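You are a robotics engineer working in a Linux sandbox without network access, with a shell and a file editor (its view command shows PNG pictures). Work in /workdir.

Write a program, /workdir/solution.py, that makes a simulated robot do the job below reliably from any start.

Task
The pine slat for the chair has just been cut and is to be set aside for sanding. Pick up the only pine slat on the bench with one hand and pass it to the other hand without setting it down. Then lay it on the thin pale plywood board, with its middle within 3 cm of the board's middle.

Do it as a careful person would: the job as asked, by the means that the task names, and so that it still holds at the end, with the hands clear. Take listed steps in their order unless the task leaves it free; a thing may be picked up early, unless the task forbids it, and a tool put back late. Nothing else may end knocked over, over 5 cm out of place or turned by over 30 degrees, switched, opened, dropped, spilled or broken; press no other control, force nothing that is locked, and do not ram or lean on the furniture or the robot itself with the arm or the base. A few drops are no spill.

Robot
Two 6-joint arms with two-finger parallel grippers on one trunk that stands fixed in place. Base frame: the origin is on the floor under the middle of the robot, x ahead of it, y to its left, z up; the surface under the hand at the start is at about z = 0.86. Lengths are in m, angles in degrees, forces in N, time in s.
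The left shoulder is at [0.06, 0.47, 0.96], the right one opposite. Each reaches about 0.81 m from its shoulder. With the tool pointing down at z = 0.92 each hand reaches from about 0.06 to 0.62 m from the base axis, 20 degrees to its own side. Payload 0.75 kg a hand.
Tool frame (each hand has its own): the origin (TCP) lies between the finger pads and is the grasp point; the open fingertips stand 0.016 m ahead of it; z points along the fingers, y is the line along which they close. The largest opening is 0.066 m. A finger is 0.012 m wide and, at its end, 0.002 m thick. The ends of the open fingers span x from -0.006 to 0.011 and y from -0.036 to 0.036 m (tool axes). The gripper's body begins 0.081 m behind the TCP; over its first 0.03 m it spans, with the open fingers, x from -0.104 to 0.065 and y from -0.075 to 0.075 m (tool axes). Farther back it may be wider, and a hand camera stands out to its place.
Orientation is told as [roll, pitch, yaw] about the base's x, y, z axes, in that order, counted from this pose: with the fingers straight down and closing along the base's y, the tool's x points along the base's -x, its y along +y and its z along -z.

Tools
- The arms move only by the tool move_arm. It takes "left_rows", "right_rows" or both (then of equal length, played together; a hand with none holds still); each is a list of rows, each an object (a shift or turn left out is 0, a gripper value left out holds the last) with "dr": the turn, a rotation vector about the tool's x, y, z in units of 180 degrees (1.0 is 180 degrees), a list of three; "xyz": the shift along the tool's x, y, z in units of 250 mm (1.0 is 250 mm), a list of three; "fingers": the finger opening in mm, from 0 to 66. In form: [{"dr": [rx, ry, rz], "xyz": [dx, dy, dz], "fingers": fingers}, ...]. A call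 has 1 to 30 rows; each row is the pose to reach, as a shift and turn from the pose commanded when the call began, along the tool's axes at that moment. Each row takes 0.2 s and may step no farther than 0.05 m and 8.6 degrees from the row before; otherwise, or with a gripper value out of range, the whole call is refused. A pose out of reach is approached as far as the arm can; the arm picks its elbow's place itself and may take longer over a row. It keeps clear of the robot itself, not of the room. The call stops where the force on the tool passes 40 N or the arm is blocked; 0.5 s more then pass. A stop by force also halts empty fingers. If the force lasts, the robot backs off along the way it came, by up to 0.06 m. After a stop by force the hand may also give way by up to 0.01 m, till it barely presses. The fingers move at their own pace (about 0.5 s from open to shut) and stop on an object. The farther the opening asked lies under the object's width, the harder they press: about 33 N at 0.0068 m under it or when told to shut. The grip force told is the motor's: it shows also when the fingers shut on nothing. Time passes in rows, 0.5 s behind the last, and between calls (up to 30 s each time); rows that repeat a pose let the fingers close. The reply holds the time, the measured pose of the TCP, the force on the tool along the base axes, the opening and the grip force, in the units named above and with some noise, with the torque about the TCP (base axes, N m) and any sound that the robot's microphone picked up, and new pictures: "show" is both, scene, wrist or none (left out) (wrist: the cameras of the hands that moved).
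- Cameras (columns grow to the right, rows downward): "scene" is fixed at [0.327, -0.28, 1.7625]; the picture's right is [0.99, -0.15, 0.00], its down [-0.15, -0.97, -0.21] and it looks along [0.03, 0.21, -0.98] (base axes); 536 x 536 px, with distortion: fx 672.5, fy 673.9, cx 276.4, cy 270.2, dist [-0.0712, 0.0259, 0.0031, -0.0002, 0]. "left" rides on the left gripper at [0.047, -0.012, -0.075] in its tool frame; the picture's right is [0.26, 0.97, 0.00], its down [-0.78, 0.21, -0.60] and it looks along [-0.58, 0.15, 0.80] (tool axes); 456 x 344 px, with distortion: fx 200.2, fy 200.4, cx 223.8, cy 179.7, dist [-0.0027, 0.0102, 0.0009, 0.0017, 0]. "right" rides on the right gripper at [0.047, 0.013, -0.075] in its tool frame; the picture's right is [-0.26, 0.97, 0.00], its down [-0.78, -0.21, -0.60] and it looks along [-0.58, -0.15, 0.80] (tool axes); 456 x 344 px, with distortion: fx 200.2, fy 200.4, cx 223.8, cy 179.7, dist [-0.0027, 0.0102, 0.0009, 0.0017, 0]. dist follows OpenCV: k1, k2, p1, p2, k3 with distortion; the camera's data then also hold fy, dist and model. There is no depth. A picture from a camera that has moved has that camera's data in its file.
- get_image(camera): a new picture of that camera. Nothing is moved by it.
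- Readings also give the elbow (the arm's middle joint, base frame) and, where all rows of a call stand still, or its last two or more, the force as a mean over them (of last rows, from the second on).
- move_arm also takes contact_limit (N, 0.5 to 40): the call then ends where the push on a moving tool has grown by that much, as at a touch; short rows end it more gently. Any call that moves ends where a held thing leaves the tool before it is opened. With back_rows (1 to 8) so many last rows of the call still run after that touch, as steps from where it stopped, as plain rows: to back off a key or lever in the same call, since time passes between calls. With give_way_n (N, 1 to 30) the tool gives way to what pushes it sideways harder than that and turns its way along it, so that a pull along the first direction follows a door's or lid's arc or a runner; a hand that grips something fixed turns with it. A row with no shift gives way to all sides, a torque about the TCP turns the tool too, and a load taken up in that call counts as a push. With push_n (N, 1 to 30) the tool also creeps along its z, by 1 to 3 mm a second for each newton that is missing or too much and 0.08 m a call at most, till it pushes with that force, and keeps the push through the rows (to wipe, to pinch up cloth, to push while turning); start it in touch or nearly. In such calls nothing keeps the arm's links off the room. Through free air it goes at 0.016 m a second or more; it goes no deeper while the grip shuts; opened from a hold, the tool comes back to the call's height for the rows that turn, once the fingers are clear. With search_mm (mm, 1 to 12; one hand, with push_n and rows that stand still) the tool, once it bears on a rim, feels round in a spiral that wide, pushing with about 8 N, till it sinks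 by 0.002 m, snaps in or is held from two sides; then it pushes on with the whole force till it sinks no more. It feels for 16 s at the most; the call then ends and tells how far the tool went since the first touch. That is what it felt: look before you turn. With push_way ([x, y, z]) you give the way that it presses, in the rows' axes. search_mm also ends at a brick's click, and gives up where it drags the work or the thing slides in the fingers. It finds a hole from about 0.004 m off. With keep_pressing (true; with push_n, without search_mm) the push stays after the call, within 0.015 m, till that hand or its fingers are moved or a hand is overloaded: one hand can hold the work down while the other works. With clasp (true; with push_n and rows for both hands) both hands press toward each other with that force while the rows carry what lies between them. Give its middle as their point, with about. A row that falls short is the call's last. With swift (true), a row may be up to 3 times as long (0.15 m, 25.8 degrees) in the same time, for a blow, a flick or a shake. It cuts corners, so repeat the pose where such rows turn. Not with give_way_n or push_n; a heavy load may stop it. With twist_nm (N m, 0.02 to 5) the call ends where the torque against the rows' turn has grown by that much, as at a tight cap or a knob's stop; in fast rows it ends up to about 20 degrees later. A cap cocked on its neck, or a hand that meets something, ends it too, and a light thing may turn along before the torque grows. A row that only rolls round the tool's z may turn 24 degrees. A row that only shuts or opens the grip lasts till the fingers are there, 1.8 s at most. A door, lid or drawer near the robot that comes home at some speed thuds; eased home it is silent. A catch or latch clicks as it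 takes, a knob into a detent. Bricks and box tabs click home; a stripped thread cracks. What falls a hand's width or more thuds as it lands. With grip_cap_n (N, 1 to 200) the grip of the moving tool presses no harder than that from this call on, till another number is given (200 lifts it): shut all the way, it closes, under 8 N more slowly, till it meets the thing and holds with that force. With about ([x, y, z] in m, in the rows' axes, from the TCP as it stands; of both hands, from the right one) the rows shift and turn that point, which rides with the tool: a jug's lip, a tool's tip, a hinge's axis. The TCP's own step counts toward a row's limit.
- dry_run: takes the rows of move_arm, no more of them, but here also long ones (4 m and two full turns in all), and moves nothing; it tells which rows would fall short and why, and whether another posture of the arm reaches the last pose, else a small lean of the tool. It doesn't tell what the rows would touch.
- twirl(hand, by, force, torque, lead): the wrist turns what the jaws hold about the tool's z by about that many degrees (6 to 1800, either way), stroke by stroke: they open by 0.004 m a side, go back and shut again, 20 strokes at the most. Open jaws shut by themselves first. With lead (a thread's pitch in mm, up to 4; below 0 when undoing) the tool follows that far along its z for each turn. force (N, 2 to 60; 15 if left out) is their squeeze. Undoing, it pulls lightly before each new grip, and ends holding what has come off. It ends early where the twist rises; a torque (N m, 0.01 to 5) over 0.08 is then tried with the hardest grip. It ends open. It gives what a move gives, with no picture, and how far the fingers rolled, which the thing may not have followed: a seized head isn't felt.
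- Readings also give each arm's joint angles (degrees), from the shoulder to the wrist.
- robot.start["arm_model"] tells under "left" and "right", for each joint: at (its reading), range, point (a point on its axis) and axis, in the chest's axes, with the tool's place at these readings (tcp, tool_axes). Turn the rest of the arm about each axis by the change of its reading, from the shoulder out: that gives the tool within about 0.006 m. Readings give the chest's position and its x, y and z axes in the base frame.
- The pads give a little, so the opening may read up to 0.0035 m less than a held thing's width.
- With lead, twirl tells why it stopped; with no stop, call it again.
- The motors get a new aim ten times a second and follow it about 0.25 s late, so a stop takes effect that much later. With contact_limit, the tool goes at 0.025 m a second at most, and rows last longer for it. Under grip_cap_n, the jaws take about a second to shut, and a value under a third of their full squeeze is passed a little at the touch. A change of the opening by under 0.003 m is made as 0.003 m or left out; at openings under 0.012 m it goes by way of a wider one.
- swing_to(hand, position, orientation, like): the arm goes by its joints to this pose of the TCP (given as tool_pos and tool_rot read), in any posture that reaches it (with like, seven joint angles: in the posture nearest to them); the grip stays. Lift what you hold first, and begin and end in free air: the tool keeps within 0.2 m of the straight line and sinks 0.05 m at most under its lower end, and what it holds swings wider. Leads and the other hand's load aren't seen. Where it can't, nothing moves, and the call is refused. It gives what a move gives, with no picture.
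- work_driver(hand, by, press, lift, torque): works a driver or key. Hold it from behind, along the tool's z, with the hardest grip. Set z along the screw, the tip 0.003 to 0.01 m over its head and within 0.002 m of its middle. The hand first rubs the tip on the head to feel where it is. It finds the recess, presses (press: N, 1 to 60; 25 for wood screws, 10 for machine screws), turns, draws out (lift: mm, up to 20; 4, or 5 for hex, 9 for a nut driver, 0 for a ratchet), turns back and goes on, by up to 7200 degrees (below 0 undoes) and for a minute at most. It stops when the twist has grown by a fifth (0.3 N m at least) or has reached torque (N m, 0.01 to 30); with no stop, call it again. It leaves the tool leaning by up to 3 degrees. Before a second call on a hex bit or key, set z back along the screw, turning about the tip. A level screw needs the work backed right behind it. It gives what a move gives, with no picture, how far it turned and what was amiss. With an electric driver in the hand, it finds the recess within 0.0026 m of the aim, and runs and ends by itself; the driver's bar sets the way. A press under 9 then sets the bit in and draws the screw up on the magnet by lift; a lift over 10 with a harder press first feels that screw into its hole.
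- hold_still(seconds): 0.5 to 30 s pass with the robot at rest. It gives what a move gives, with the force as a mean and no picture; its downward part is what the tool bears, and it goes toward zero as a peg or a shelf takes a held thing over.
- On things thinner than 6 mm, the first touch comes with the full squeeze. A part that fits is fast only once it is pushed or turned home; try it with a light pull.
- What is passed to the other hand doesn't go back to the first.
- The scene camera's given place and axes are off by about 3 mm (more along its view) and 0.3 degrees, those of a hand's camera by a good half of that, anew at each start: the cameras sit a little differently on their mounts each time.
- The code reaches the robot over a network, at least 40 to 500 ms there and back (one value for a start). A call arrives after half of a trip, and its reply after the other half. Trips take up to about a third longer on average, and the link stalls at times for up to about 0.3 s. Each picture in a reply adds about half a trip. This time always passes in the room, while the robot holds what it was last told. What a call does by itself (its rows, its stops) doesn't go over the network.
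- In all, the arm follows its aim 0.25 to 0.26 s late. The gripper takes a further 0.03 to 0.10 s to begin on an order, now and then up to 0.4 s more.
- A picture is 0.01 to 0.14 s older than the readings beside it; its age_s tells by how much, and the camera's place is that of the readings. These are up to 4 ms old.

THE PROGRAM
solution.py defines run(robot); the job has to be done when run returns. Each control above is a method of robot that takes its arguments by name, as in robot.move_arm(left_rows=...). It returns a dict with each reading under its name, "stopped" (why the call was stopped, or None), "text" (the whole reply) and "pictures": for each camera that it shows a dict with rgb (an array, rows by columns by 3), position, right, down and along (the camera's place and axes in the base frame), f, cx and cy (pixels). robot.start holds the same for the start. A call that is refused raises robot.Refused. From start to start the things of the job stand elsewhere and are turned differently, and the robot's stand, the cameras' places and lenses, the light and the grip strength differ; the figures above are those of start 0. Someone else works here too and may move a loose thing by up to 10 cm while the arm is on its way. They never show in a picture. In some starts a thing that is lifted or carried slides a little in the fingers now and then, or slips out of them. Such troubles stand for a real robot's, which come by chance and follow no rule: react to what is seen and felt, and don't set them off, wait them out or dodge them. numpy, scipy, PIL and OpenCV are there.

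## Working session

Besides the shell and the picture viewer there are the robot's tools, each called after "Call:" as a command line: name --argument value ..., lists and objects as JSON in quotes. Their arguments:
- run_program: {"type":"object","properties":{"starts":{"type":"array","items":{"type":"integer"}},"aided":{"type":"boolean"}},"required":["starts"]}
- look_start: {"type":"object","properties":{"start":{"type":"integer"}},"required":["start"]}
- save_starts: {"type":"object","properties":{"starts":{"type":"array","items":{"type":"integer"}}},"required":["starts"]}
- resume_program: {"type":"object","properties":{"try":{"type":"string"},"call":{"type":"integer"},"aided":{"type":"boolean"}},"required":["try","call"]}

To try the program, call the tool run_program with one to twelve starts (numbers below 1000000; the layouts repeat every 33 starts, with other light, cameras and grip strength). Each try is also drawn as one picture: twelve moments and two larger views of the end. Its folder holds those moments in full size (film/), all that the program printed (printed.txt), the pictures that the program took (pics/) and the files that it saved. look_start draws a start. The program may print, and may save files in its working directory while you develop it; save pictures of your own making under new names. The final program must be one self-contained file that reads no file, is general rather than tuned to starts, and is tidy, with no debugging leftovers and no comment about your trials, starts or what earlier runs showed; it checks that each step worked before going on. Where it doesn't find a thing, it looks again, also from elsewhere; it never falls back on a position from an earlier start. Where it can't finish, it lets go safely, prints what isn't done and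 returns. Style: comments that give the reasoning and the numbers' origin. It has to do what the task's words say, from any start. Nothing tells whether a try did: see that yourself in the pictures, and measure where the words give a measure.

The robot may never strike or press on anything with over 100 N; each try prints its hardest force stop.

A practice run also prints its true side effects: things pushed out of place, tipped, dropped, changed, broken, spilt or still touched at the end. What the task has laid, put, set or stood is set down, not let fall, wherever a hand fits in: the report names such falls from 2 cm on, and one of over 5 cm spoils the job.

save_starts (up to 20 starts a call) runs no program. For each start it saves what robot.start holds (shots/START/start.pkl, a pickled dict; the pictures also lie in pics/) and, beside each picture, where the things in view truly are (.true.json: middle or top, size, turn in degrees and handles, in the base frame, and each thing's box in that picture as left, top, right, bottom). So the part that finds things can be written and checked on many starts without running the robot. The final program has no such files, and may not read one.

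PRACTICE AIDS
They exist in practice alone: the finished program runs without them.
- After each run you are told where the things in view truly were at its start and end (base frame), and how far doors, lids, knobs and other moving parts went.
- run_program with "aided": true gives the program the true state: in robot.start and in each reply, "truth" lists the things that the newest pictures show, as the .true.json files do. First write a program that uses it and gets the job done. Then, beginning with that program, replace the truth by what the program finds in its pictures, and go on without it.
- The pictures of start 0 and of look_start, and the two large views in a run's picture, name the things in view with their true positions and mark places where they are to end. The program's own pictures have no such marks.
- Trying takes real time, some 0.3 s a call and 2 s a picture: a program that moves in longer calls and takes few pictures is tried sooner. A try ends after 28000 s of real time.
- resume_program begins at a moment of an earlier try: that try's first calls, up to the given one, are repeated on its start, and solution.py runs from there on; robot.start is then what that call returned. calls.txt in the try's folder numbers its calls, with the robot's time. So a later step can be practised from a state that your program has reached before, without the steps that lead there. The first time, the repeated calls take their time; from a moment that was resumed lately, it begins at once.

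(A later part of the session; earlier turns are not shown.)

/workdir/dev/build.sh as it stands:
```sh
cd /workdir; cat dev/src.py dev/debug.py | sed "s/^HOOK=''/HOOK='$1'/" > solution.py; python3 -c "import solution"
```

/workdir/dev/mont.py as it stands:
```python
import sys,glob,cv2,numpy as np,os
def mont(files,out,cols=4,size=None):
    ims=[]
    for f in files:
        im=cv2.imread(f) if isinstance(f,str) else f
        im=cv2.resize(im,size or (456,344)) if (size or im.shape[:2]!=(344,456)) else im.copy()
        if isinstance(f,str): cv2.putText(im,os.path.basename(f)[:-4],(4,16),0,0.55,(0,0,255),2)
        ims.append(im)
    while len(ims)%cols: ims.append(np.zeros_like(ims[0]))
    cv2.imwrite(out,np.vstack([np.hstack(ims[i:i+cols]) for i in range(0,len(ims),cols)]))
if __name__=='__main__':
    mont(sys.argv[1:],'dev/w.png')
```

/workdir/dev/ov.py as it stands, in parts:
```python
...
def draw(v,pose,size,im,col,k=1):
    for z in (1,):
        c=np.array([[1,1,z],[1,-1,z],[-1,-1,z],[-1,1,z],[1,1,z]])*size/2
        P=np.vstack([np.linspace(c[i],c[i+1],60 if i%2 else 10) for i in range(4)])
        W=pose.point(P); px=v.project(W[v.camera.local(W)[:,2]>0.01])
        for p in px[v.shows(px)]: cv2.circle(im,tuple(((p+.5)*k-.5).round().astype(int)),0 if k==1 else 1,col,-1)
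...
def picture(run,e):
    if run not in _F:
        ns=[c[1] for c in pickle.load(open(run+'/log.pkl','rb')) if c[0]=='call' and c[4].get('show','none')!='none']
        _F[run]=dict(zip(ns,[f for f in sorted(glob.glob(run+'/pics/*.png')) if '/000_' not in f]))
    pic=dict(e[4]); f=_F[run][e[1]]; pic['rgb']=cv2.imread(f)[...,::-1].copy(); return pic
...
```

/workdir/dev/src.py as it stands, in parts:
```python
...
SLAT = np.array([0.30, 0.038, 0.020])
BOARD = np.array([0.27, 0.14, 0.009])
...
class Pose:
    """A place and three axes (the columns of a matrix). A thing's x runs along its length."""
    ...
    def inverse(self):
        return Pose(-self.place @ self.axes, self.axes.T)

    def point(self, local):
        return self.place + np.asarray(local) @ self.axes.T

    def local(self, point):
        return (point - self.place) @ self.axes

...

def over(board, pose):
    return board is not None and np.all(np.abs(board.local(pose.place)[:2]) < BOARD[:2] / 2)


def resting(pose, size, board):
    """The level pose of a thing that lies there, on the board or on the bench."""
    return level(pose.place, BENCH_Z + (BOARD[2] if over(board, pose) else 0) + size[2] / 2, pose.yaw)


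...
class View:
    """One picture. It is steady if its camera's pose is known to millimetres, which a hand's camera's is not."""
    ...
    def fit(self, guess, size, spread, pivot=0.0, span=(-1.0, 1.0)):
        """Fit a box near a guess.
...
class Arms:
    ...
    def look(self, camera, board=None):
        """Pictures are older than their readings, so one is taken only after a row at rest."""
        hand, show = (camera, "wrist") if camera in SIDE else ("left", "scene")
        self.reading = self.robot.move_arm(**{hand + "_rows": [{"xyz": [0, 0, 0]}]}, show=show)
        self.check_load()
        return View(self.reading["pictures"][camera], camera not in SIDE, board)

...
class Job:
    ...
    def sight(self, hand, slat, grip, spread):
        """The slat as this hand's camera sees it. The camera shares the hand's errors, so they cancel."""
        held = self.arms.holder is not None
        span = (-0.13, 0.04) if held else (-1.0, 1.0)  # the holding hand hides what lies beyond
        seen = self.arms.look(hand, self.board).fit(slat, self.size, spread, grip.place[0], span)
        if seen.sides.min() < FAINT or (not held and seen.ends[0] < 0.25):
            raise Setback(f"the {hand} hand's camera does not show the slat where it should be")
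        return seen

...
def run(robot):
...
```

View /workdir/dev/w.png

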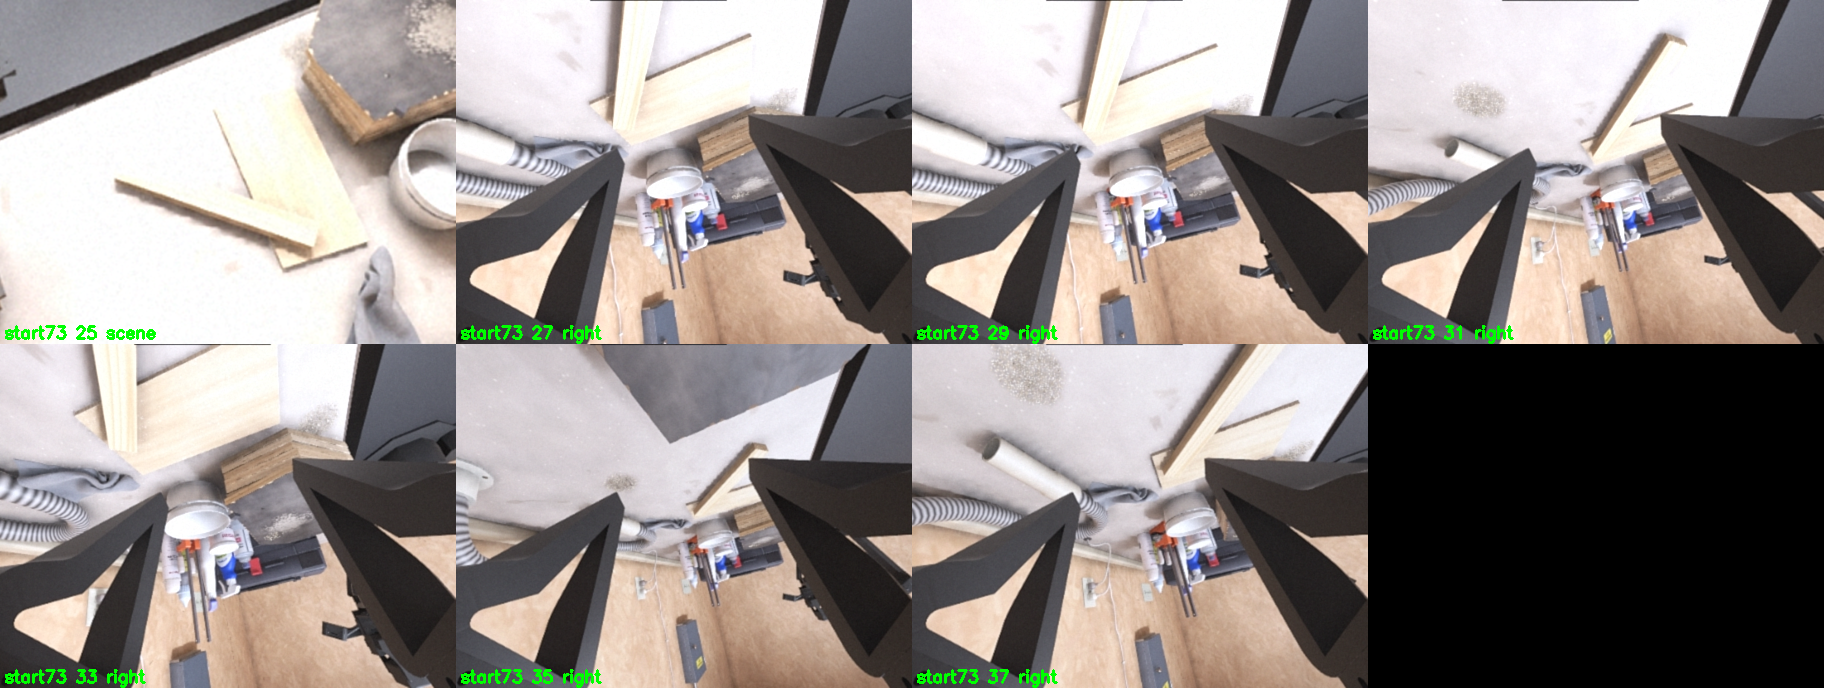

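```bash
cd /workdir && for s in 128 129 130 131 132 133 98; do echo "== $s"; awk '/HOOK drop/{f=1} f&&/find (scene|hand) \[300|Setback|HOOK|take<pick sides|scene  S/{print} /regard_grip<pick/{f=0}' runs/020_start$s/trace.txt | cut -c1-150 | awk '/take<pick/{n++; if(n>2) next} !/take<pick/{n=0} {print}'; done
```

```text
== 128
HOOK drop right
Setback: the slat has slipped out of the fingers
 26 scene  S[0.443, -0.11, 0.877] y68.0 t3
 26    find scene [300.  38.  20.] q0.56 sides[54.3 70.8] ends[28.4 72. ] at[ 446.1 -110.3  870. ] 67.9
 26    find scene [300.  20.  38.] q0.52 sides[50.2 66. ] ends[25.  74.9] at[ 443.5 -115.5  879. ] 68.4
 28    find hand [300.  38.  20.] q0.43 sides[42.5 70.4] ends[70.5  0. ] at[464.7 -50.7 879. ] 67.3
 28    find hand [300.  20.  38.] q0.40 sides[54.9 23.9] ends[30.  84.2] at[456.4  44.  888. ] -7.6
 29    find hand [300.  38.  20.] q0.44 sides[47.6 65.1] ends[80.8  0. ] at[479.  -25.9 879. ] 68.4
 29    find hand [300.  20.  38.] q0.41 sides[57.6 24.2] ends[30.  85.6] at[454.8  47.  888. ] -7.1
 33    fit right S take<pick sides[65.6 78. ] ends[81.9 13.8] d[-27.4  10.2 -20.3] ypr[6.8 4.5 0.1] tcp[-135.5   -1.5   94. ] [ -7.1 -39.6   0.2]
Setback: the slat's near end is not where it was
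 37 scene  S[0.443, -0.11, 0.877] y68.0 t3
 37    find scene [300.  38.  20.] q0.56 sides[54.8 70. ] ends[28.6 71.7] at[ 446.  -110.1  870. ] 67.8
 37    find scene [300.  20.  38.] q0.53 sides[50.2 65.9] ends[25.8 75.4] at[ 443.3 -115.7  879. ] 68.4
 39    find hand [300.  38.  20.] q0.43 sides[45.8 64.3] ends[72.  0.] at[488.6  -4.6 879. ] 67.5
 39    find hand [300.  20.  38.] q0.41 sides[56.9 24.3] ends[30.  86.3] at[454.2  45.  888. ] -7.6
 40    find hand [300.  38.  20.] q0.42 sides[43.6 56.2] ends[21.1 43.7] at[498.6  18.5 879. ] 67.5
 40    find hand [300.  20.  38.] q0.41 sides[57.1 24.1] ends[30.  85.8] at[454.4  45.6 888. ] -5.3
 42    find hand [300.  38.  20.] q0.48 sides[55.9 72.9] ends[72.  0.] at[ 429.8 -148.8  838.4] 70.9
 42    find hand [300.  20.  38.] q0.46 sides[56.4 64.8] ends[73.8  0. ] at[ 425.1 -178.4  859.2] 73.8
 44    find hand [300.  38.  20.] q0.45 sides[74.3 21.1] ends[76.5 46.4] at[531.1  49.  851.8] 12.8
 44    find hand [300.  20.  38.] q0.40 sides[34.  29.9] ends[62.1 62.6] at[395.9  92.4 898.2] -45.8
 46    find hand [300.  38.  20.] q0.49 sides[28.1 71.1] ends[46.5 72.8] at[ 410.8 -194.9  864.3] 73.8
 46    find hand [300.  20.  38.] q0.42 sides[27.1 52.1] ends[64.7 45.2] at[ 426.9 -203.9  864.2] 64.1
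 48    find hand [300.  38.  20.] q0.41 sides[30.4 47.4] ends[81.8 30. ] at[ 468.1 -104.1  871.1] 4.1
 48    find hand [300.  20.  38.] q0.41 sides[30.3 46.5] ends[76.6 30. ] at[ 470.5 -107.1  871.9] 9.9
 51    fit right S take<pick sides[70.4 69.1] ends[77.1 42.2] d[ -5.7  12.3 -17.4] ypr[7.8 2.7 0.4] tcp[-154.2    1.5  102.8] [ -7.  -38.2  -1.4]
 53    fit right S take<pick sides[69.3 72.8] ends[79.6  0. ] d[ 0.8 -0.7  9.1] ypr[ 0.9 -1.4 -0.1] tcp[-71.2   3.5  32.7] [ -1.4 -33.5   0.8]
HOOK drop left
Setback: the slat has slipped out of the fingers
 86 scene  S[0.476, -0.014, 0.879] y176.0 t0
 86    find scene [300.  38.  20.] q0.61 sides[58.8 87.5] ends[45.9 42.2] at[476.2 -20.  879. ] -5.1
 88    find hand [300.  38.  20.] q0.51 sides[39.5 84.7] ends[30.  50.2] at[478.9 -22.3 879. ] -4.2
 88    find hand [300.  20.  38.] q0.33 sides[18.6 37. ] ends[30.  84.9] at[453.5 -36.7 888. ] -7.7
 89    find hand [300.  38.  20.] q0.53 sides[41.7 83.6] ends[31.7 58.2] at[480.3 -24.9 879. ] -3.1
 89    find hand [300.  20.  38.] q0.35 sides[16.8 51. ] ends[30.  84.5] at[453.5 -45.6 888. ] -8.6
 93    fit left S take<pick sides[61.4 82.2] ends[76.4 72. ] d[-6.1 22.7 -4.9] ypr[-0.9  0.7  0.4] tcp[-148.7  -25.1   89.7] [  1.6 -36.2  -1.1]
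 95    fit left S take<pick sides[54.7 69.5] ends[89.9  0. ] d[ 3.5 -1.5  0.4] ypr[0.3 0.1 0.1] tcp[-73.8   3.5  40.7] [ -0.6 -34.8   0.8]
== 129
HOOK drop right
Setback: the slat has slipped out of the fingers
 22 scene  S[0.65, -0.193, 0.87] y-6.0 t0
 22    find scene [300.  38.  20.] q0.74 sides[76.6 75.1] ends[63.3 76.3] at[ 649.  -188.1  870. ] -6.5
 25    fit right S take<pick sides[79.3 78.1] ends[64.5 81.6] d[ 2.9 -6.1  0.2] ypr[-2.  -0.5  0.1] tcp[-154.8    5.8   87.5] [  1.2 -35.3   0.4]
 27    fit right S take<pick sides[80.5 79. ] ends[61.7  0. ] d[ 4.9  1.9 -1.3] ypr[-0.1  0.  -0. ] tcp[-76.   -0.2  40.1] [  0.9 -34.6  -0.2]
HOOK drop left
Setback: the slat has slipped out of the fingers
 58 scene  S[0.447, 0.017, 0.879] y168.0 t0
 58    find scene [300.  38.  20.] q0.64 sides[72.8 58.5] ends[79.7 45.7] at[445.2  23.8 879. ] -12.0
 61    fit left S take<pick sides[73.3 79.8] ends[72.3 77.5] d[13.8 -4.4  3. ] ypr[-2.  -1.7  0.3] tcp[-162.2   -5.4   83.3] [  2.2 -33.6  -0.7]
 63    fit left S take<pick sides[67.2 69.5] ends[80.  0.] d[ 4.7  0.7 -3.2] ypr[-0.2  0.7 -0. ] tcp[-76.1   2.1  45.3] [  0.5 -35.4   0.2]
== 130
HOOK drop right
Setback: the slat has slipped out of the fingers
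 27 scene  S[0.468, -0.159, 0.87] y1.0 t0
 27    find scene [300.  38.  20.] q0.79 sides[79.  78.4] ends[78.6 77.7] at[ 469.8 -157.1  870. ] 0.8
 30    fit right S take<pick sides[78.8 78.4] ends[77.2 79.8] d[8.8 5.3 7.4] ypr[ 5.4 -2.2 -0.3] tcp[-160.6    7.8   81.2] [ -5.6 -33.1   0.9]
 32    fit right S take<pick sides[82.  81.7] ends[81.5  0. ] d[ 2.5 -4.5 -2.6] ypr[ 0.1  1.  -0. ] tcp[-74.7   2.3  44.8] [ -0.2 -35.5  -0.5]
HOOK drop left
Setback: the slat has slipped out of the fingers
 65 scene  S[0.42, -0.084, 0.877] y87.0 t3
 65    find scene [300.  38.  20.] q0.57 sides[65.9 61.5] ends[28.5 76.3] at[423.2 -80.  870. ] 86.4
 65    find scene [300.  20.  38.] q0.39 sides[42.2 57.6] ends[21.6 28.1] at[1030.4  409.1  879. ] -91.0
 67    find hand [300.  38.  20.] q0.43 sides[52.2 69.5] ends[49.5  0. ] at[424.6  12.5 879. ] 86.1
 67    find hand [300.  20.  38.] q0.40 sides[37.1 24.1] ends[79.8 64.3] at[453.5  60.8 888. ] -13.7
 69    find hand [300.  38.  20.] q0.49 sides[53.6 80.5] ends[77.7  0. ] at[423.5 -32.1 879. ] 87.9
 69    find hand [300.  20.  38.] q0.41 sides[45.7 20.8] ends[60.8 90. ] at[405.3  65.  888. ] 1.6
 71    find hand [300.  38.  20.] q0.57 sides[58.8 67.9] ends[30.  73.6] at[424.5 -81.5 870. ] 87.6
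 71    find hand [300.  20.  38.] q0.38 sides[38.3 43.3] ends[30.  33.7] at[433.7 -88.8 879. ] 80.6
 75    fit left S take<pick sides[78.2 80.2] ends[78.9 80. ] d[36.9 -2.9  0.7] ypr[-0.5  6.8 -0.8] tcp[-199.9    1.7   68.2] [ -1.  -41.9   1.6]
 77    fit left S take<pick sides[73.2 77.1] ends[77.3  0. ] d[13.6 -2.2  1.1] ypr[ 0.2 -1.  -0.1] tcp[-80.6   3.2  40.4] [  0.1 -34.   -0.2]
== 131
HOOK drop right
Setback: the slat has slipped out of the fingers
 23 scene  S[0.539, -0.141, 0.87] y21.0 t0
 23    find scene [300.  38.  20.] q0.79 sides[78.7 80.4] ends[78.2 78.4] at[ 538.2 -136.2  870. ] 21.3
 26    fit right S take<pick sides[82.4 82. ] ends[81.4 80.6] d[-2.5 -3.6  2.2] ypr[-0.5 -0.2  0.2] tcp[-147.6    6.1   82.4] [  0.7 -35.8   0.1]
 28    fit right S take<pick sides[80.3 79.5] ends[78.2  0. ] d[ 3.  -0.7 -0.5] ypr[-0.  -0.3  0. ] tcp[-74.8   2.1  40.8] [  0.1 -34.3  -0.5]
HOOK drop left
Setback: the slat has slipped out of the fingers
 59 scene  S[0.408, -0.08, 0.877] y109.0 t3
 59    find scene [300.  38.  20.] q0.56 sides[67.4 58.5] ends[74.4 26.9] at[404.5 -71.1 870. ] -70.7
 59    find scene [300.  20.  38.] q0.40 sides[28.5 47.5] ends[76.4 29.4] at[405.6 -76.  879. ] -74.9
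 61    find hand [300.  38.  20.] q0.51 sides[60.4 68.7] ends[16.8 64. ] at[379.6   6.9 879. ] -72.3
 61    find hand [300.  20.  38.] q0.40 sides[30.4 60.3] ends[19.2 64.8] at[371.2 -10.1 888. ] -72.6
 63    find hand [300.  38.  20.] q0.51 sides[66.3 69.5] ends[12.1 72.1] at[388.7 -22.6 879. ] -72.1
 63    find hand [300.  20.  38.] q0.39 sides[37.  57.3] ends[ 0.  73.6] at[381.7 -37.8 888. ] -71.7
 65    find hand [300.  38.  20.] q0.56 sides[58.6 64.1] ends[72.1 30. ] at[411.7 -72.1 870. ] -71.9
 65    find hand [300.  20.  38.] q0.44 sides[46.3 55. ] ends[35.8 30. ] at[409.6 -84.3 879. ] -69.9
 69    fit left S take<pick sides[69.9 69.9] ends[79.4 45.9] d[31.9 -0.5 19.3] ypr[ 2.7  1.4 -0.4] tcp[-182.5    7.1   66.1] [ -3.5 -37.1   1. ]
 71    fit left S take<pick sides[75.4 68.3] ends[78.2  0. ] d[11.  -3.3 -6.5] ypr[-0.5  0.4 -0. ] tcp[-83.4   2.2  43. ] [  0.4 -35.1  -0.1]
== 132
HOOK drop right
Setback: the slat has slipped out of the fingers
 23 scene  S[0.366, -0.148, 0.877] y61.0 t3
 23    find scene [300.  38.  20.] q0.59 sides[57.7 66.2] ends[38.3 77.1] at[ 361.1 -148.4  870. ] 60.1
 26    fit right S take<pick sides[67.3 66.1] ends[76.2 79.9] d[  5.2 -11.8  10.6] ypr[-0.7 -3.7 -0.1] tcp[-155.7   11.3   81.9] [  1.6 -32.5  -0.8]
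 28    fit right S take<pick sides[67.  68.8] ends[76.8  0. ] d[ 6.6  2.1 -5.4] ypr[-0.2  0.1  0. ] tcp[-76.6   0.3  48.2] [ -0.1 -34.5   0.5]
HOOK drop left
Setback: the slat has slipped out of the fingers
 58 scene  S[0.35, -0.141, 0.87] y149.0 t0
 58    find scene [300.  38.  20.] q0.74 sides[72.5 76.5] ends[75.9 68.4] at[ 347.2 -141.9  870. ] -31.2
 61    fit left S take<pick sides[72.6 78.3] ends[77.3 72.1] d[ 7.  -0.7  9.7] ypr[-1.2 -1.7  0.5] tcp[-159.5   -4.9   79.3] [  1.3 -34.   -0.6]
 63    fit left S take<pick sides[78.1 80.2] ends[78.  0.] d[ 8.6  1.9 -4.5] ypr[0.  0.7 0. ] tcp[-79.   -0.4  44.7] [ -0.1 -35.1   0.2]
== 133
HOOK drop right
Setback: the slat has slipped out of the fingers
 29 scene  S[0.45, -0.066, 0.877] y79.0 t3
 29    find scene [300.  38.  20.] q0.58 sides[62.1 64.7] ends[29.6 76.6] at[453.3 -67.5 870. ] 79.2
 29    find scene [300.  20.  38.] q0.37 sides[25.1 40.3] ends[35.9 68. ] at[459.9 -70.5 879. ] 71.8
 31    find hand [300.  38.  20.] q0.62 sides[57.4 72.5] ends[83.5 38.3] at[474.7  17.4 879. ] 79.5
 34    fit right S take<pick sides[64.6 83.2] ends[89.7 23.3] d[-28.7   3.6   6.9] ypr[-1.8 -2.3  0.1] tcp[-122.    -5.7   74.1] [  2.1 -32.8  -0.1]
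Setback: the slat's near end is not where it was
 38 scene  S[0.45, -0.066, 0.877] y79.0 t3
 38    find scene [300.  38.  20.] q0.58 sides[61.3 64.7] ends[32.1 74.9] at[453.5 -66.8 870. ] 79.1
 38    find scene [300.  20.  38.] q0.37 sides[23.  42.7] ends[33.6 75.4] at[460.9 -70.3 879. ] 72.0
 40    find hand [300.  38.  20.] q0.61 sides[55.7 71.7] ends[81.9 39.9] at[470.2  14.7 879. ] 78.2
 43    fit right S take<pick sides[70.2 82.3] ends[86.7 25.5] d[-26.   -1.9   5.4] ypr[-0.9 -2.9 -0. ] tcp[-124.6    2.    79.7] [  1.3 -32.1  -0.3]
 45    fit right S take<pick sides[73.5 67.6] ends[88.1  0. ] d[ 4.5 -2.6 -2.5] ypr[-0.4 -0.2 -0. ] tcp[-78.3   2.9  40.9] [  0.  -33.8   0.7]
HOOK drop left
Setback: the slat has slipped out of the fingers
 74 scene  S[0.533, 0.017, 0.879] y180.0 t0
 74    find scene [300.  38.  20.] q0.73 sides[74.5 75.5] ends[88.5 54.1] at[537.4  16.  879. ] -0.1
 77    fit left S take<pick sides[71.2 84.6] ends[88.4 72.8] d[-11.1  -4.2  -0. ] ypr[-2.7  1.  -0. ] tcp[-145.9   -2.    85.9] [  3.  -36.6  -0.3]
 79    fit left S take<pick sides[55.8 84.5] ends[88.7  0. ] d[2.8 2.8 0.4] ypr[-0.  -0.2  0. ] tcp[-72.9  -2.2  39.3] [ -0.4 -34.6   0.9]
== 98
HOOK drop right
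Setback: the slat has slipped out of the fingers
 25 scene  S[0.537, -0.136, 0.87] y22.0 t0
 27    find hand [300.  38.  20.] q0.51 sides[69.3 68.1] ends[75.3  0. ] at[ 540. -132.  870.] 23.0
 27    find hand [300.  20.  38.] q0.42 sides[65.1 42.6] ends[73.8  0. ] at[ 518.3 -135.9  879. ] 21.4
 29    find hand [300.  38.  20.] q0.54 sides[75.1 75.5] ends[74.  0.] at[ 536.4 -130.6  870. ] 20.3
 29    find hand [300.  20.  38.] q0.42 sides[57.4 46.7] ends[78.5  0. ] at[ 512.8 -142.2  879. ] 19.8
 32    fit right S take<pick sides[77.4 76.3] ends[76.6 81.6] d[ 1.1 -7.4  2.1] ypr[ 1.4 -0.4 -0.1] tcp[-156.6    8.8   89.6] [ -2.1 -35.6   0.7]
 34    fit right S take<pick sides[81.  79.5] ends[77.9  0. ] d[ 4.2 -1.2 -2.6] ypr[-0.  -0.4  0. ] tcp[-76.    2.   42.7] [ -0.  -33.8  -0.1]
HOOK drop left
Setback: the slat has slipped out of the fingers
 65 scene  S[0.448, 0.022, 0.879] y-177.0 t0
 67    find hand [300.  38.  20.] q0.58 sides[49.4 85.3] ends[68.3 30. ] at[455.3  31.3 879. ] 1.6
 67    find hand [300.  20.  38.] q0.37 sides[31.5 21.3] ends[68.7 84.9] at[440.5 -13.2 888. ] 15.7
 69    find hand [300.  38.  20.] q0.49 sides[49.4 51.4] ends[28.9 70.1] at[440.9 -20.7 879. ] 8.3
 69    find hand [300.  20.  38.] q0.35 sides[29.4 23.9] ends[45.4 75.8] at[443.7 -12.1 888. ] 14.9
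 71    find hand [300.  38.  20.] q0.31 sides[40.1 29. ] ends[21.9 30. ] at[462.1 -18.5 870. ] 8.1
 71    find hand [300.  20.  38.] q0.30 sides[35.7 15.8] ends[74.1 30. ] at[462.3 -33.8 879. ] 17.6
 73    find hand [300.  38.  20.] q0.56 sides[52.5 84.5] ends[53.4 30. ] at[452.   31.4 879. ] 0.9
 73    find hand [300.  20.  38.] q0.37 sides[15.7 68.3] ends[54.3 38.2] at[433.7  12.1 888. ] 1.1
 77    fit left S take<pick sides[66.1 73.7] ends[85.8 71.8] d[ -8.4  -8.4 -10.3] ypr[2.  0.1 0.4] tcp[-146.3    8.6   94.7] [ -1.2 -35.4  -1.2]
 79    fit left S take<pick sides[42.8 78.7] ends[88.8  0. ] d[-0.4  0.7  4.6] ypr[0.1 2.1 0. ] tcp[-71.6   1.7  36. ] [ -0.5 -37.    0.7]
```

```bash
cd /workdir && cp dev/src.py dev/src_v5.py && python3 - <<'EOF'
s=open('dev/src.py').read()
old=s[s.index("def over(board, pose):"):s.index("def resting(")]
new='''def over(board, slat):
    """Whether some part of the slat's length is over the board."""
    line = slat.point(np.outer(np.linspace(-0.45, 0.45, 19), [SLAT[0], 0, 0]))
    return board is not None and np.all(np.abs(board.local(line)[:, :2]) < BOARD[:2] / 2, axis=1).any()


'''
open('dev/src.py','w').write(s.replace(old,new))
EOF
cat > dev/t15.py <<'EOF'
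# redo logged close-range fits with the present source and compare with the logged result
import sys,pickle,glob; sys.path.insert(0,'dev')
import cv2,numpy as np
from src import *
from ov import picture
from multiprocessing import Pool
np.set_printoptions(precision=1,suppress=True,linewidth=200)
cv2.setNumThreads(1)
def one(run):
    log=pickle.load(open(run+'/log.pkl','rb')); out=[]
    for e in log:
        if e[0]!='fit' or not any(e[3].startswith(k) for k in sys.argv[2].split(',')): continue
        b=e[4].get('board'); v=View(picture(run,e),e[4]['steady'],b and Pose(*b)); g=Pose(*e[5])
        if not over(v.board,g): continue
        f=v.fit(g,e[6],e[7],e[8],e[9]); o=Pose(*e[10]); d=o.inverse()@f.pose; a=np.array([e[8],0,0])
        out.append(f"{run[5:]} {e[1]} {e[3][:22]} old{e[11]*100} {e[12]*100} new{f.sides*100} {f.ends*100} d{(d.point(a)-a)*1000} ypr{Rotation.from_matrix(d.axes).as_euler('ZYX',degrees=True)}")
    return '\n'.join(out)
with Pool(2) as p: print('\n'.join(p.map(one,sorted(sum((glob.glob('runs/'+g) for g in sys.argv[1].split(',')),[])),1)))
EOF
time python3 dev/t15.py '019*' 'take<hand_over,regard_grip<hand_over'
```

```text
019_start119 24 regard_grip<hand_over old[51.7 63. ] [53.8  0. ] new[57.4 72.6] [89.  20.7] d[26.5  0.4  0.4] ypr[-0.9  1.  -0.3]
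019_start119 27 take<hand_over old[76.  78.7] [63.8  0. ] new[83.3 74.7] [71.9  0. ] d[12.2  0.1 -2.1] ypr[-0.  -0.6  0.2]
019_start119 29 take<hand_over old[76.7 77.9] [60.7  0. ] new[75.5 74.2] [76.  0.] d[ 6.3 -0.1 -0.3] ypr[-0.1  0.1  0. ]
019_start119 31 take<hand_over old[76.6 76.8] [44.8  0. ] new[77.4 74.2] [62.  0.] d[ 0.5 -0.  -0.3] ypr[-0.   0.2  0. ]
019_start119 33 take<hand_over old[72.6 77.4] [37.7  0. ] new[77.2 77.1] [38.9  0. ] d[ 8.2 -0.1 -0.2] ypr[-0.1  0.1  0.1]
019_start119 39 regard_grip<hand_over old[68.2 56.6] [77.5  0. ] new[73.5 61.5] [93.5  0. ] d[ 2.4 -0.1  0.1] ypr[-0.1 -0.1 -0.5]
019_start122 18 regard_grip<hand_over old[47.9 62.3] [64.8  0. ] new[62.4 67.6] [90.3 15.3] d[26.5  0.   0.8] ypr[-0.1  1.   0.8]
019_start122 21 take<hand_over old[54.5 62.2] [55.5  0. ] new[80.1 82.1] [40.7  0. ] d[-13.1 -10.   29.2] ypr[-1.6  1.4  0.6]
019_start122 23 take<hand_over old[76.7 79.5] [63.4  0. ] new[81.2 75.6] [80.5  0. ] d[ 4.6 -0.1 -0. ] ypr[-0.1 -0.1 -0. ]
019_start122 25 take<hand_over old[75.6 79.5] [71.9  0. ] new[77.6 84.4] [63.1  0. ] d[-1.  -5.3  6.2] ypr[-0.1 -0.2  0.1]
019_start122 31 regard_grip<hand_over old[51.6 59.5] [69.4  0. ] new[56.6 52.3] [89.1  0. ] d[21.7 -0.5  1.3] ypr[ 0.1  2.2 -0.4]
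019_start126 36 regard_grip<hand_over old[47.1 63.4] [55.1  0. ] new[65.2 65.9] [93.4 21.5] d[26.8 -0.7 -1.7] ypr[ 0.5  0.4 -0.3]
019_start126 39 take<hand_over old[75.4 76.9] [72.4  0. ] new[86.8 73.8] [82.6  0. ] d[ 7.7 -0.3 -1.2] ypr[ 0.1 -0.4 -0.1]
019_start126 41 take<hand_over old[77.2 79.8] [37.1  0. ] new[81.7 77.3] [52.6  0. ] d[ 5.6 -0.   0.2] ypr[-0.1 -0.3  0. ]
019_start126 43 take<hand_over old[71.6 76. ] [71.  0.] new[73.3 78.9] [87.  0.] d[-1.  -0.  -0.1] ypr[-0.   0.1 -0. ]
019_start126 49 regard_grip<hand_over old[53.4 53.9] [53.5  0. ] new[62.1 55.8] [92.2  0. ] d[23.5 -0.5  0.7] ypr[0.7 1.4 0.6]
019_start25 33 regard_grip<hand_over old[45.9 59.3] [78.  0.] new[54.9 69.3] [86.3 16.7] d[25.9 -0.2 -2.3] ypr[-0.1  1.5 -0.3]
019_start25 36 take<hand_over old[75.7 76.6] [39.1  0. ] new[84.7 72. ] [41.3  0. ] d[10.8 -0.2 -2.3] ypr[-0.1  0.  -0. ]
019_start25 38 take<hand_over old[77.  77.9] [67.7  0. ] new[77.4 74.2] [65.3  0. ] d[ 8.9 -0.  -0.3] ypr[-0.1  0.   0. ]
019_start25 40 take<hand_over old[75.4 74.6] [55.  0.] new[79.1 75.7] [53.6  0. ] d[ 4.3 -0.1 -0.2] ypr[-0.2  0.   0.1]
019_start25 46 regard_grip<hand_over old[67.9 54.9] [77.4  0. ] new[75.9 62.1] [92.9  0. ] d[-0.3 -0.  -0.2] ypr[-0.1  0.2  0.5]
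019_start73 30 regard_grip<hand_over old[47.9 70.7] [82.  0.] new[56.5 72.6] [89.9 16.7] d[25.9  0.3 -0.2] ypr[-0.6  1.2  0.2]
019_start73 33 take<hand_over old[77.  79.4] [54.  0.] new[76.8 74.8] [75.8  3. ] d[16.3  0.2 -0.8] ypr[ 0.4  0.3 -0.5]
019_start73 35 take<hand_over old[79.7 79.7] [46.5  0. ] new[76.  74.8] [82.9  0. ] d[-0.   0.1 -0.2] ypr[0.1 0.  0. ]
019_start73 37 take<hand_over old[70.8 78.3] [61.8  0. ] new[68.1 76.5] [43.8  0. ] d[ 9.6 -0.1  0.2] ypr[-0.2 -0.4  0. ]
019_start73 39 take<hand_over old[66.4 77.8] [54.2  0. ] new[69.6 77.4] [45.4  0. ] d[11.6  0.  -0. ] ypr[-0.  -0.1  0. ]
019_start73 45 regard_grip<hand_over old[60.3 53.2] [75.7  0. ] new[66.2 53.1] [93.  0.] d[23.2 -0.4  0.3] ypr[ 0.8  1.2 -0.5]
019_start98 33 regard_grip<hand_over old[45.4 56.7] [81.5  0. ] new[63.3 75.4] [90.3  0. ] d[ 5.  -1.1 -3.9] ypr[0.7 2.  0.4]
019_start98 36 take<hand_over old[73.9 73.9] [19.7  0. ] new[85.5 68.8] [65.9  0. ] d[ 6.7 -0.2 -0.8] ypr[ 0.  -0.7 -0.1]
019_start98 38 take<hand_over old[76.3 77. ] [20.7  0. ] new[75.3 72.4] [27.  0.] d[ 0.5 -0.1 -0. ] ypr[-0.1 -0.2  0. ]
019_start98 40 take<hand_over old[72.  74.5] [58.4  0. ] new[75.1 76.4] [88.2  0. ] d[ 1.4 -0.   0. ] ypr[-0. -0.  0.]
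019_start98 46 regard_grip<hand_over old[54. 52.] [55.5  0. ] new[63.4 58. ] [93.7  0. ] d[26.6 -0.6  0.8] ypr[ 0.8  1.3 -1.5]
real	0m6.364s
user	0m9.382s
sys	0m0.374s
```

```bash
cd /workdir && sed -n '/^ 18 /,/^ 31 /p' runs/019_start122/trace.txt | cut -c1-220; cat > dev/t16.py <<'EOF'
import sys,pickle,glob; sys.path.insert(0,'dev')
import cv2,numpy as np
from src import *
from ov import picture,draw
from mont import mont
ims=[]
for a in sys.argv[1:]:
    r,_,ns=a.partition(':'); run=sorted(glob.glob(f'runs/{r}*'))[-1]
    for e in pickle.load(open(run+'/log.pkl','rb')):
        if e[0]=='fit' and e[1] in map(int,ns.split(',')):
            b=e[4].get('board'); pic=picture(run,e); v=View(pic,e[4]['steady'],b and Pose(*b))
            f=v.fit(Pose(*e[5]),e[6],e[7],e[8],e[9]); im=cv2.resize(pic['rgb'][...,::-1],None,fx=2,fy=2,interpolation=cv2.INTER_CUBIC)
            draw(v,Pose(*e[10]),e[6],im,(0,0,255),2); draw(v,f.pose,e[6],im,(0,160,0),2); ims.append(im)
mont(ims,'dev/w.png',cols=2)
EOF
python3 dev/t16.py 019_start122:21,25
```

```text
 18    fit right S regard_grip<hand_over sides[47.9 62.3] ends[64.8  0. ] d[2.3 0.2 0.3] ypr[-0.   0.4  0.3] tcp[-58.7   0.5  12.9] [  0.4 -34.9  -0.9]
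 19 t50 take<hand_over Lx15 [ 377.   -17.4 1058.6] [  0.4 -34.6 -89.7] F[-14.6  16.6  -9.1] w66.0 g0 S[0.385, -0.112, 0.972] y90.0 t3
 20 t50 take<hand_over Lx1 [ 379.3  -23.1 1048.3] [  0.7 -35.4 -90.5] F[ 2.7 -3.5  7.2] w66.0 g0 S[0.385, -0.112, 0.972] y90.0 t3
 21    fit left S take<hand_over sides[54.5 62.2] ends[55.5  0. ] d[-2.9  6.6  5.3] ypr[4.5 2.8 0.4] tcp[-88.7  -3.4  79. ] [ -5.1 -38.    0.4]
 22 t53 take<hand_over Lx4 [ 385.9  -55.2 1007.7] [  0.  -32.2 -85.6] F[-14.8  19.8  -7.2] w66.0 g0 S[0.386, -0.112, 0.972] y90.0 t3
 23    fit left S take<hand_over sides[76.7 79.5] ends[63.4  0. ] d[ 5.2 -0.4  2. ] ypr[-0.9  0.7  0. ] tcp[-62.3   0.5  38.1] [  0.8 -35.5  -0.4]
 24 t55 take<hand_over Lx4 [387.1 -64.4 984.2] [  0.7 -32.2 -86. ] F[ 3.9 -3.8  6.9] w66.0 g0 S[0.386, -0.112, 0.972] y90.0 t3
 25    fit left S take<hand_over sides[75.6 79.5] ends[71.9  0. ] d[ 4.7  0.9 -0.6] ypr[-0.2  0.7 -0. ] tcp[-51.5  -0.5  14.8] [  0.6 -36.2   0.2]
 26 t58 fingers<take Lx4 [386.5 -64.5 982.1] [  0.8 -32.  -86. ] F[-4.3  7.2  2.2] w37.5 g33 S[0.386, -0.112, 0.971] y90.0 t3
 27 t60 fingers<let_go Rx4 [ 381.3 -167.7  974.8] [ -1.2 -34.4  91.1] F[-1.3 -0.6 -0.8] w66.0 g0 S[0.386, -0.112, 0.968] y90.0 t3
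 28 t62 let_go<hand_over Rx6 [ 380.8 -187.4 1035.8] [  0.7 -34.2  89.7] F[ 0.8  1.4 -8.5] w66.0 g0 S[0.385, -0.112, 0.967] y90.0 t4
 29 t63 rise<park Rx4 [ 380.6 -188.  1060.6] [  0.7 -34.1  89.5] F[ 0.7  1.1 -8.4] w66.0 g0 S[0.385, -0.112, 0.967] y90.0 t4
 30 t67 park<hand_over Rx15 [ 289.4 -397.8 1101.1] [ 1.  -0.6  0.4] F[ 1.3  2.  -7.2] w66.0 g0 S[0.385, -0.113, 0.966] y90.0 t4
 31    fit left S regard_grip<hand_over sides[51.6 59.5] ends[69.4  0. ] d[ 7.1  0.1 -3.1] ypr[-0.8  0.4 -0.9] tcp[-54.   -0.4  13.5] [  0.2 -35.4   1. ]
```

View /workdir/dev/w.png

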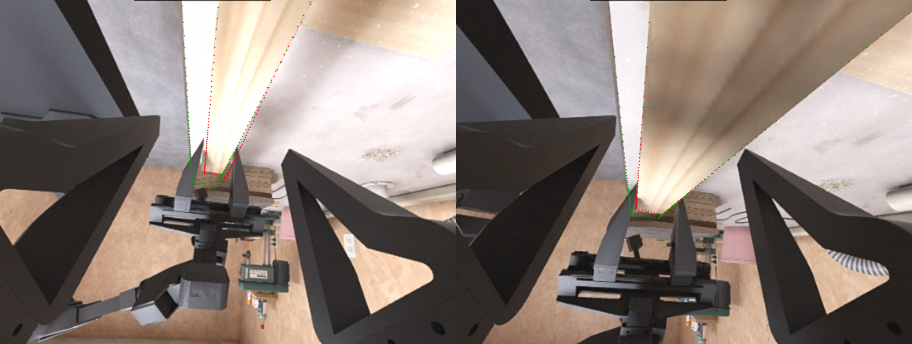

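```bash
cd /workdir && python3 - <<'EOF'
s=open('dev/src.py').read()
s=s.replace('''        seen = self.arms.look(hand, self.board).fit(slat, self.size, spread, grip.place[0], span)
''','''        seen = self.arms.look(hand, None if held else self.board).fit(slat, self.size, spread, grip.place[0], span)
''')
open('dev/src.py','w').write(s)
t=open('dev/t15.py').read()
t=t.replace("        f=v.fit(","        if 'noboard' in sys.argv: v.board=None\n        f=v.fit(")
open('dev/t15.py','w').write(t)
EOF
python3 dev/t15.py '019*,020*' 'regard_grip<pick' noboard; echo; python3 dev/t15.py '020*' 'take<pick'
```

```text
019_start119 71 regard_grip<pick old[51.8 53.8] [72.7  1.9] new[57.7 47.1] [38.9  0. ] d[-20.2  -0.4  -0.3] ypr[-0.1 -1.  -0.2]
019_start122 62 regard_grip<pick old[51.1 53.6] [73.9 15.7] new[58.2 54.3] [42.3  0. ] d[-15.1  -0.7  -0.3] ypr[ 0.2 -1.   0.6]
019_start126 80 regard_grip<pick old[57.6 58.5] [75.6 12. ] new[63.  49.2] [39.1  0. ] d[-24.4  -0.5  -0.2] ypr[ 0.2 -0.7 -0.3]
019_start25 71 regard_grip<pick old[61.8 60.9] [75.4 38.7] new[37.8 65. ] [65.8  2.4] d[-1.2  0.7  0.3] ypr[-1.3  6.9  0.5]
019_start73 89 regard_grip<pick old[59.4 89.4] [88.9 47.7] new[60.1 48.7] [40.5  0. ] d[-15.4  -1.1  -1.7] ypr[  1.6 -20.2   0.1]
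019_start98 92 regard_grip<pick old[64.8 62.6] [78.4 38.5] new[64.2 51.4] [42.5  0. ] d[-25.9  -1.1  -1. ] ypr[ 0.7 -0.9  0.7]
020_start128 63 regard_grip<pick old[51.2 77.5] [82.5  0. ] new[51.2 77.5] [82.5  0. ] d[-0.  0. -0.] ypr[0. 0. 0.]
020_start128 101 regard_grip<pick old[64.8 65.9] [71.9  0. ] new[63.2 63.1] [38.1  0. ] d[-0.6  0.3 -0.1] ypr[0.2 0.1 0.1]
020_start129 69 regard_grip<pick old[68.2 63. ] [85.  0.] new[57.6 64.1] [47.3  0. ] d[-8.7 -0.2 -1.8] ypr[ 0.5 -0.9 -1. ]
020_start130 83 regard_grip<pick old[70.2 59.2] [57.2  0. ] new[70.2 59.2] [57.2  0. ] d[-0. -0. -0.] ypr[0. 0. 0.]
020_start131 77 regard_grip<pick old[64.1 61.3] [69.5  0. ] new[64.1 61.3] [69.5  0. ] d[-0. -0. -0.] ypr[0. 0. 0.]
020_start132 33 regard_grip<pick old[58.3 75.1] [79.3  0. ] new[58.3 75.1] [79.3  0. ] d[ 0. -0. -0.] ypr[0. 0. 0.]
020_start133 51 regard_grip<pick old[58.4 61.9] [85.8 24.4] new[53.7 70.4] [84.2  0. ] d[-23.5   0.5  -0.9] ypr[-0.5 -1.4  0.1]
020_start133 85 regard_grip<pick old[53.9 60.4] [66.8  7.2] new[50.  65.5] [35.4  0. ] d[-14.2  -0.8  -1.9] ypr[ 0.3 -1.3  0.3]

020_start98 85 regard_grip<pick old[53.4 65.3] [77.1 14.7] new[57.  58.1] [39.6  0. ] d[-12.7  -2.1   1.6] ypr[ 1.9  0.2 -0.7]

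020_start128 33 take<pick old[65.6 78. ] [81.9 13.8] new[65.6 78. ] [81.9 13.8] d[ 0. -0. -0.] ypr[0. 0. 0.]
020_start128 51 take<pick old[70.4 69.1] [77.1 42.2] new[69.3 85.5] [89.5 83.5] d[-1.3  1.1  0.9] ypr[ 0.3 -0.6 -0.7]
020_start128 53 take<pick old[69.3 72.8] [79.6  0. ] new[70.1 76.7] [89.2  0. ] d[ 0.7  0.2 -0.6] ypr[ 0.2 -0.  -0. ]
020_start128 55 take<pick old[68.8 72.4] [77.7  0. ] new[73.8 78.6] [90.1  0. ] d[ 0.5  0.1 -0.9] ypr[ 0.1  0.2 -0. ]
020_start128 57 take<pick old[60.6 73.2] [78.1  0. ] new[64.5 74.5] [87.3  0. ] d[ 0.2  0.1 -0.1] ypr[ 0.1  0.  -0.1]
020_start128 59 take<pick old[62.8 74.6] [81.8  0. ] new[65.7 73.3] [88.4  0. ] d[0.5 0.1 0.1] ypr[ 0.2 -0.1  0.1]
020_start128 93 take<pick old[61.4 82.2] [76.4 72. ] new[61.4 82.2] [76.4 72. ] d[ 0.  0. -0.] ypr[0. 0. 0.]
020_start128 95 take<pick old[54.7 69.5] [89.9  0. ] new[54.7 69.5] [89.9  0. ] d[ 0.  0. -0.] ypr[0. 0. 0.]
020_start128 97 take<pick old[62.4 61.4] [89.8  0. ] new[62.4 61.4] [89.8  0. ] d[0. 0. 0.] ypr[0. 0. 0.]
020_start129 61 take<pick old[73.3 79.8] [72.3 77.5] new[73.3 79.8] [72.3 77.5] d[-0.  0. -0.] ypr[0. 0. 0.]
020_start129 63 take<pick old[67.2 69.5] [80.  0.] new[67.2 69.5] [80.  0.] d[-0.  0.  0.] ypr[0. 0. 0.]
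020_start129 65 take<pick old[51.8 59. ] [92.2  0. ] new[51.8 59. ] [92.2  0. ] d[0. 0. 0.] ypr[0. 0. 0.]
020_start130 75 take<pick old[78.2 80.2] [78.9 80. ] new[89.4 70.8] [73.1 88.4] d[-14.9  -0.4  -5.3] ypr[ 0.  -2.1 -0.6]
020_start130 77 take<pick old[73.2 77.1] [77.3  0. ] new[84.3 71.4] [70.1  0. ] d[ 1.7 -0.1 -0.7] ypr[-0.  -0.2  0.1]
020_start130 79 take<pick old[75.9 66. ] [78.7  0. ] new[75.3 59.2] [72.6  0. ] d[-11.3   0.   -0.1] ypr[-0.1 -0.4 -0. ]
020_start131 69 take<pick old[69.9 69.9] [79.4 45.9] new[82.2 68.1] [73.1 84.2] d[-16.3  -0.1  -2.2] ypr[-0.2 -1.3  0.1]
020_start131 71 take<pick old[75.4 68.3] [78.2  0. ] new[81.5 75.7] [72.4  0. ] d[-2.9 -0.1 -0.3] ypr[-0.1 -0.1 -0.1]
020_start131 73 take<pick old[62.3 77.6] [77.7  0. ] new[68.3 77.2] [71.7  0. ] d[-6.3  0.1 -0.1] ypr[ 0.1 -0.2  0.1]
020_start132 26 take<pick old[67.3 66.1] [76.2 79.9] new[71.2 80.4] [88.6 85.1] d[ 0.4  0.4 -0.7] ypr[ 0.3 -0.7  0.3]
020_start132 28 take<pick old[67.  68.8] [76.8  0. ] new[71.9 81. ] [89.9  0. ] d[ 1.   0.2 -0.9] ypr[ 0.2 -0.4  0. ]
020_start132 30 take<pick old[58.1 70.1] [76.5  0. ] new[63.4 72.7] [87.3  0. ] d[-0.   0.2  0.1] ypr[ 0.2  0.  -0.1]
020_start133 34 take<pick old[64.6 83.2] [89.7 23.3] new[64.6 83.2] [89.7 23.3] d[ 0. -0. -0.] ypr[0. 0. 0.]
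020_start133 43 take<pick old[70.2 82.3] [86.7 25.5] new[70.2 82.3] [86.7 25.5] d[ 0. -0.  0.] ypr[0. 0. 0.]
020_start133 45 take<pick old[73.5 67.6] [88.1  0. ] new[73.5 67.6] [88.1  0. ] d[ 0. -0.  0.] ypr[0. 0. 0.]
020_start133 47 take<pick old[76.7 68.4] [84.6  0. ] new[76.7 68.4] [84.6  0. ] d[-0. -0.  0.] ypr[0. 0. 0.]
020_start133 77 take<pick old[71.2 84.6] [88.4 72.8] new[71.2 84.6] [88.4 72.8] d[ 0.  0. -0.] ypr[0. 0. 0.]
020_start133 79 take<pick old[55.8 84.5] [88.7  0. ] new[55.8 84.5] [88.7  0. ] d[ 0.  0. -0.] ypr[0. 0. 0.]
020_start133 81 take<pick old[60.2 79.4] [84.9  0. ] new[60.2 79.4] [84.9  0. ] d[ 0.  0. -0.] ypr[0. 0. 0.]

020_start98 77 take<pick old[66.1 73.7] [85.8 71.8] new[66.1 73.7] [85.8 71.8] d[ 0.  0. -0.] ypr[0. 0. 0.]
020_start98 79 take<pick old[42.8 78.7] [88.8  0. ] new[42.8 78.7] [88.8  0. ] d[ 0. -0. -0.] ypr[0. 0. 0.]
020_start98 81 take<pick old[54.4 68. ] [89.8  0. ] new[54.4 68. ] [89.8  0. ] d[ 0. -0. -0.] ypr[0. 0. 0.]
```

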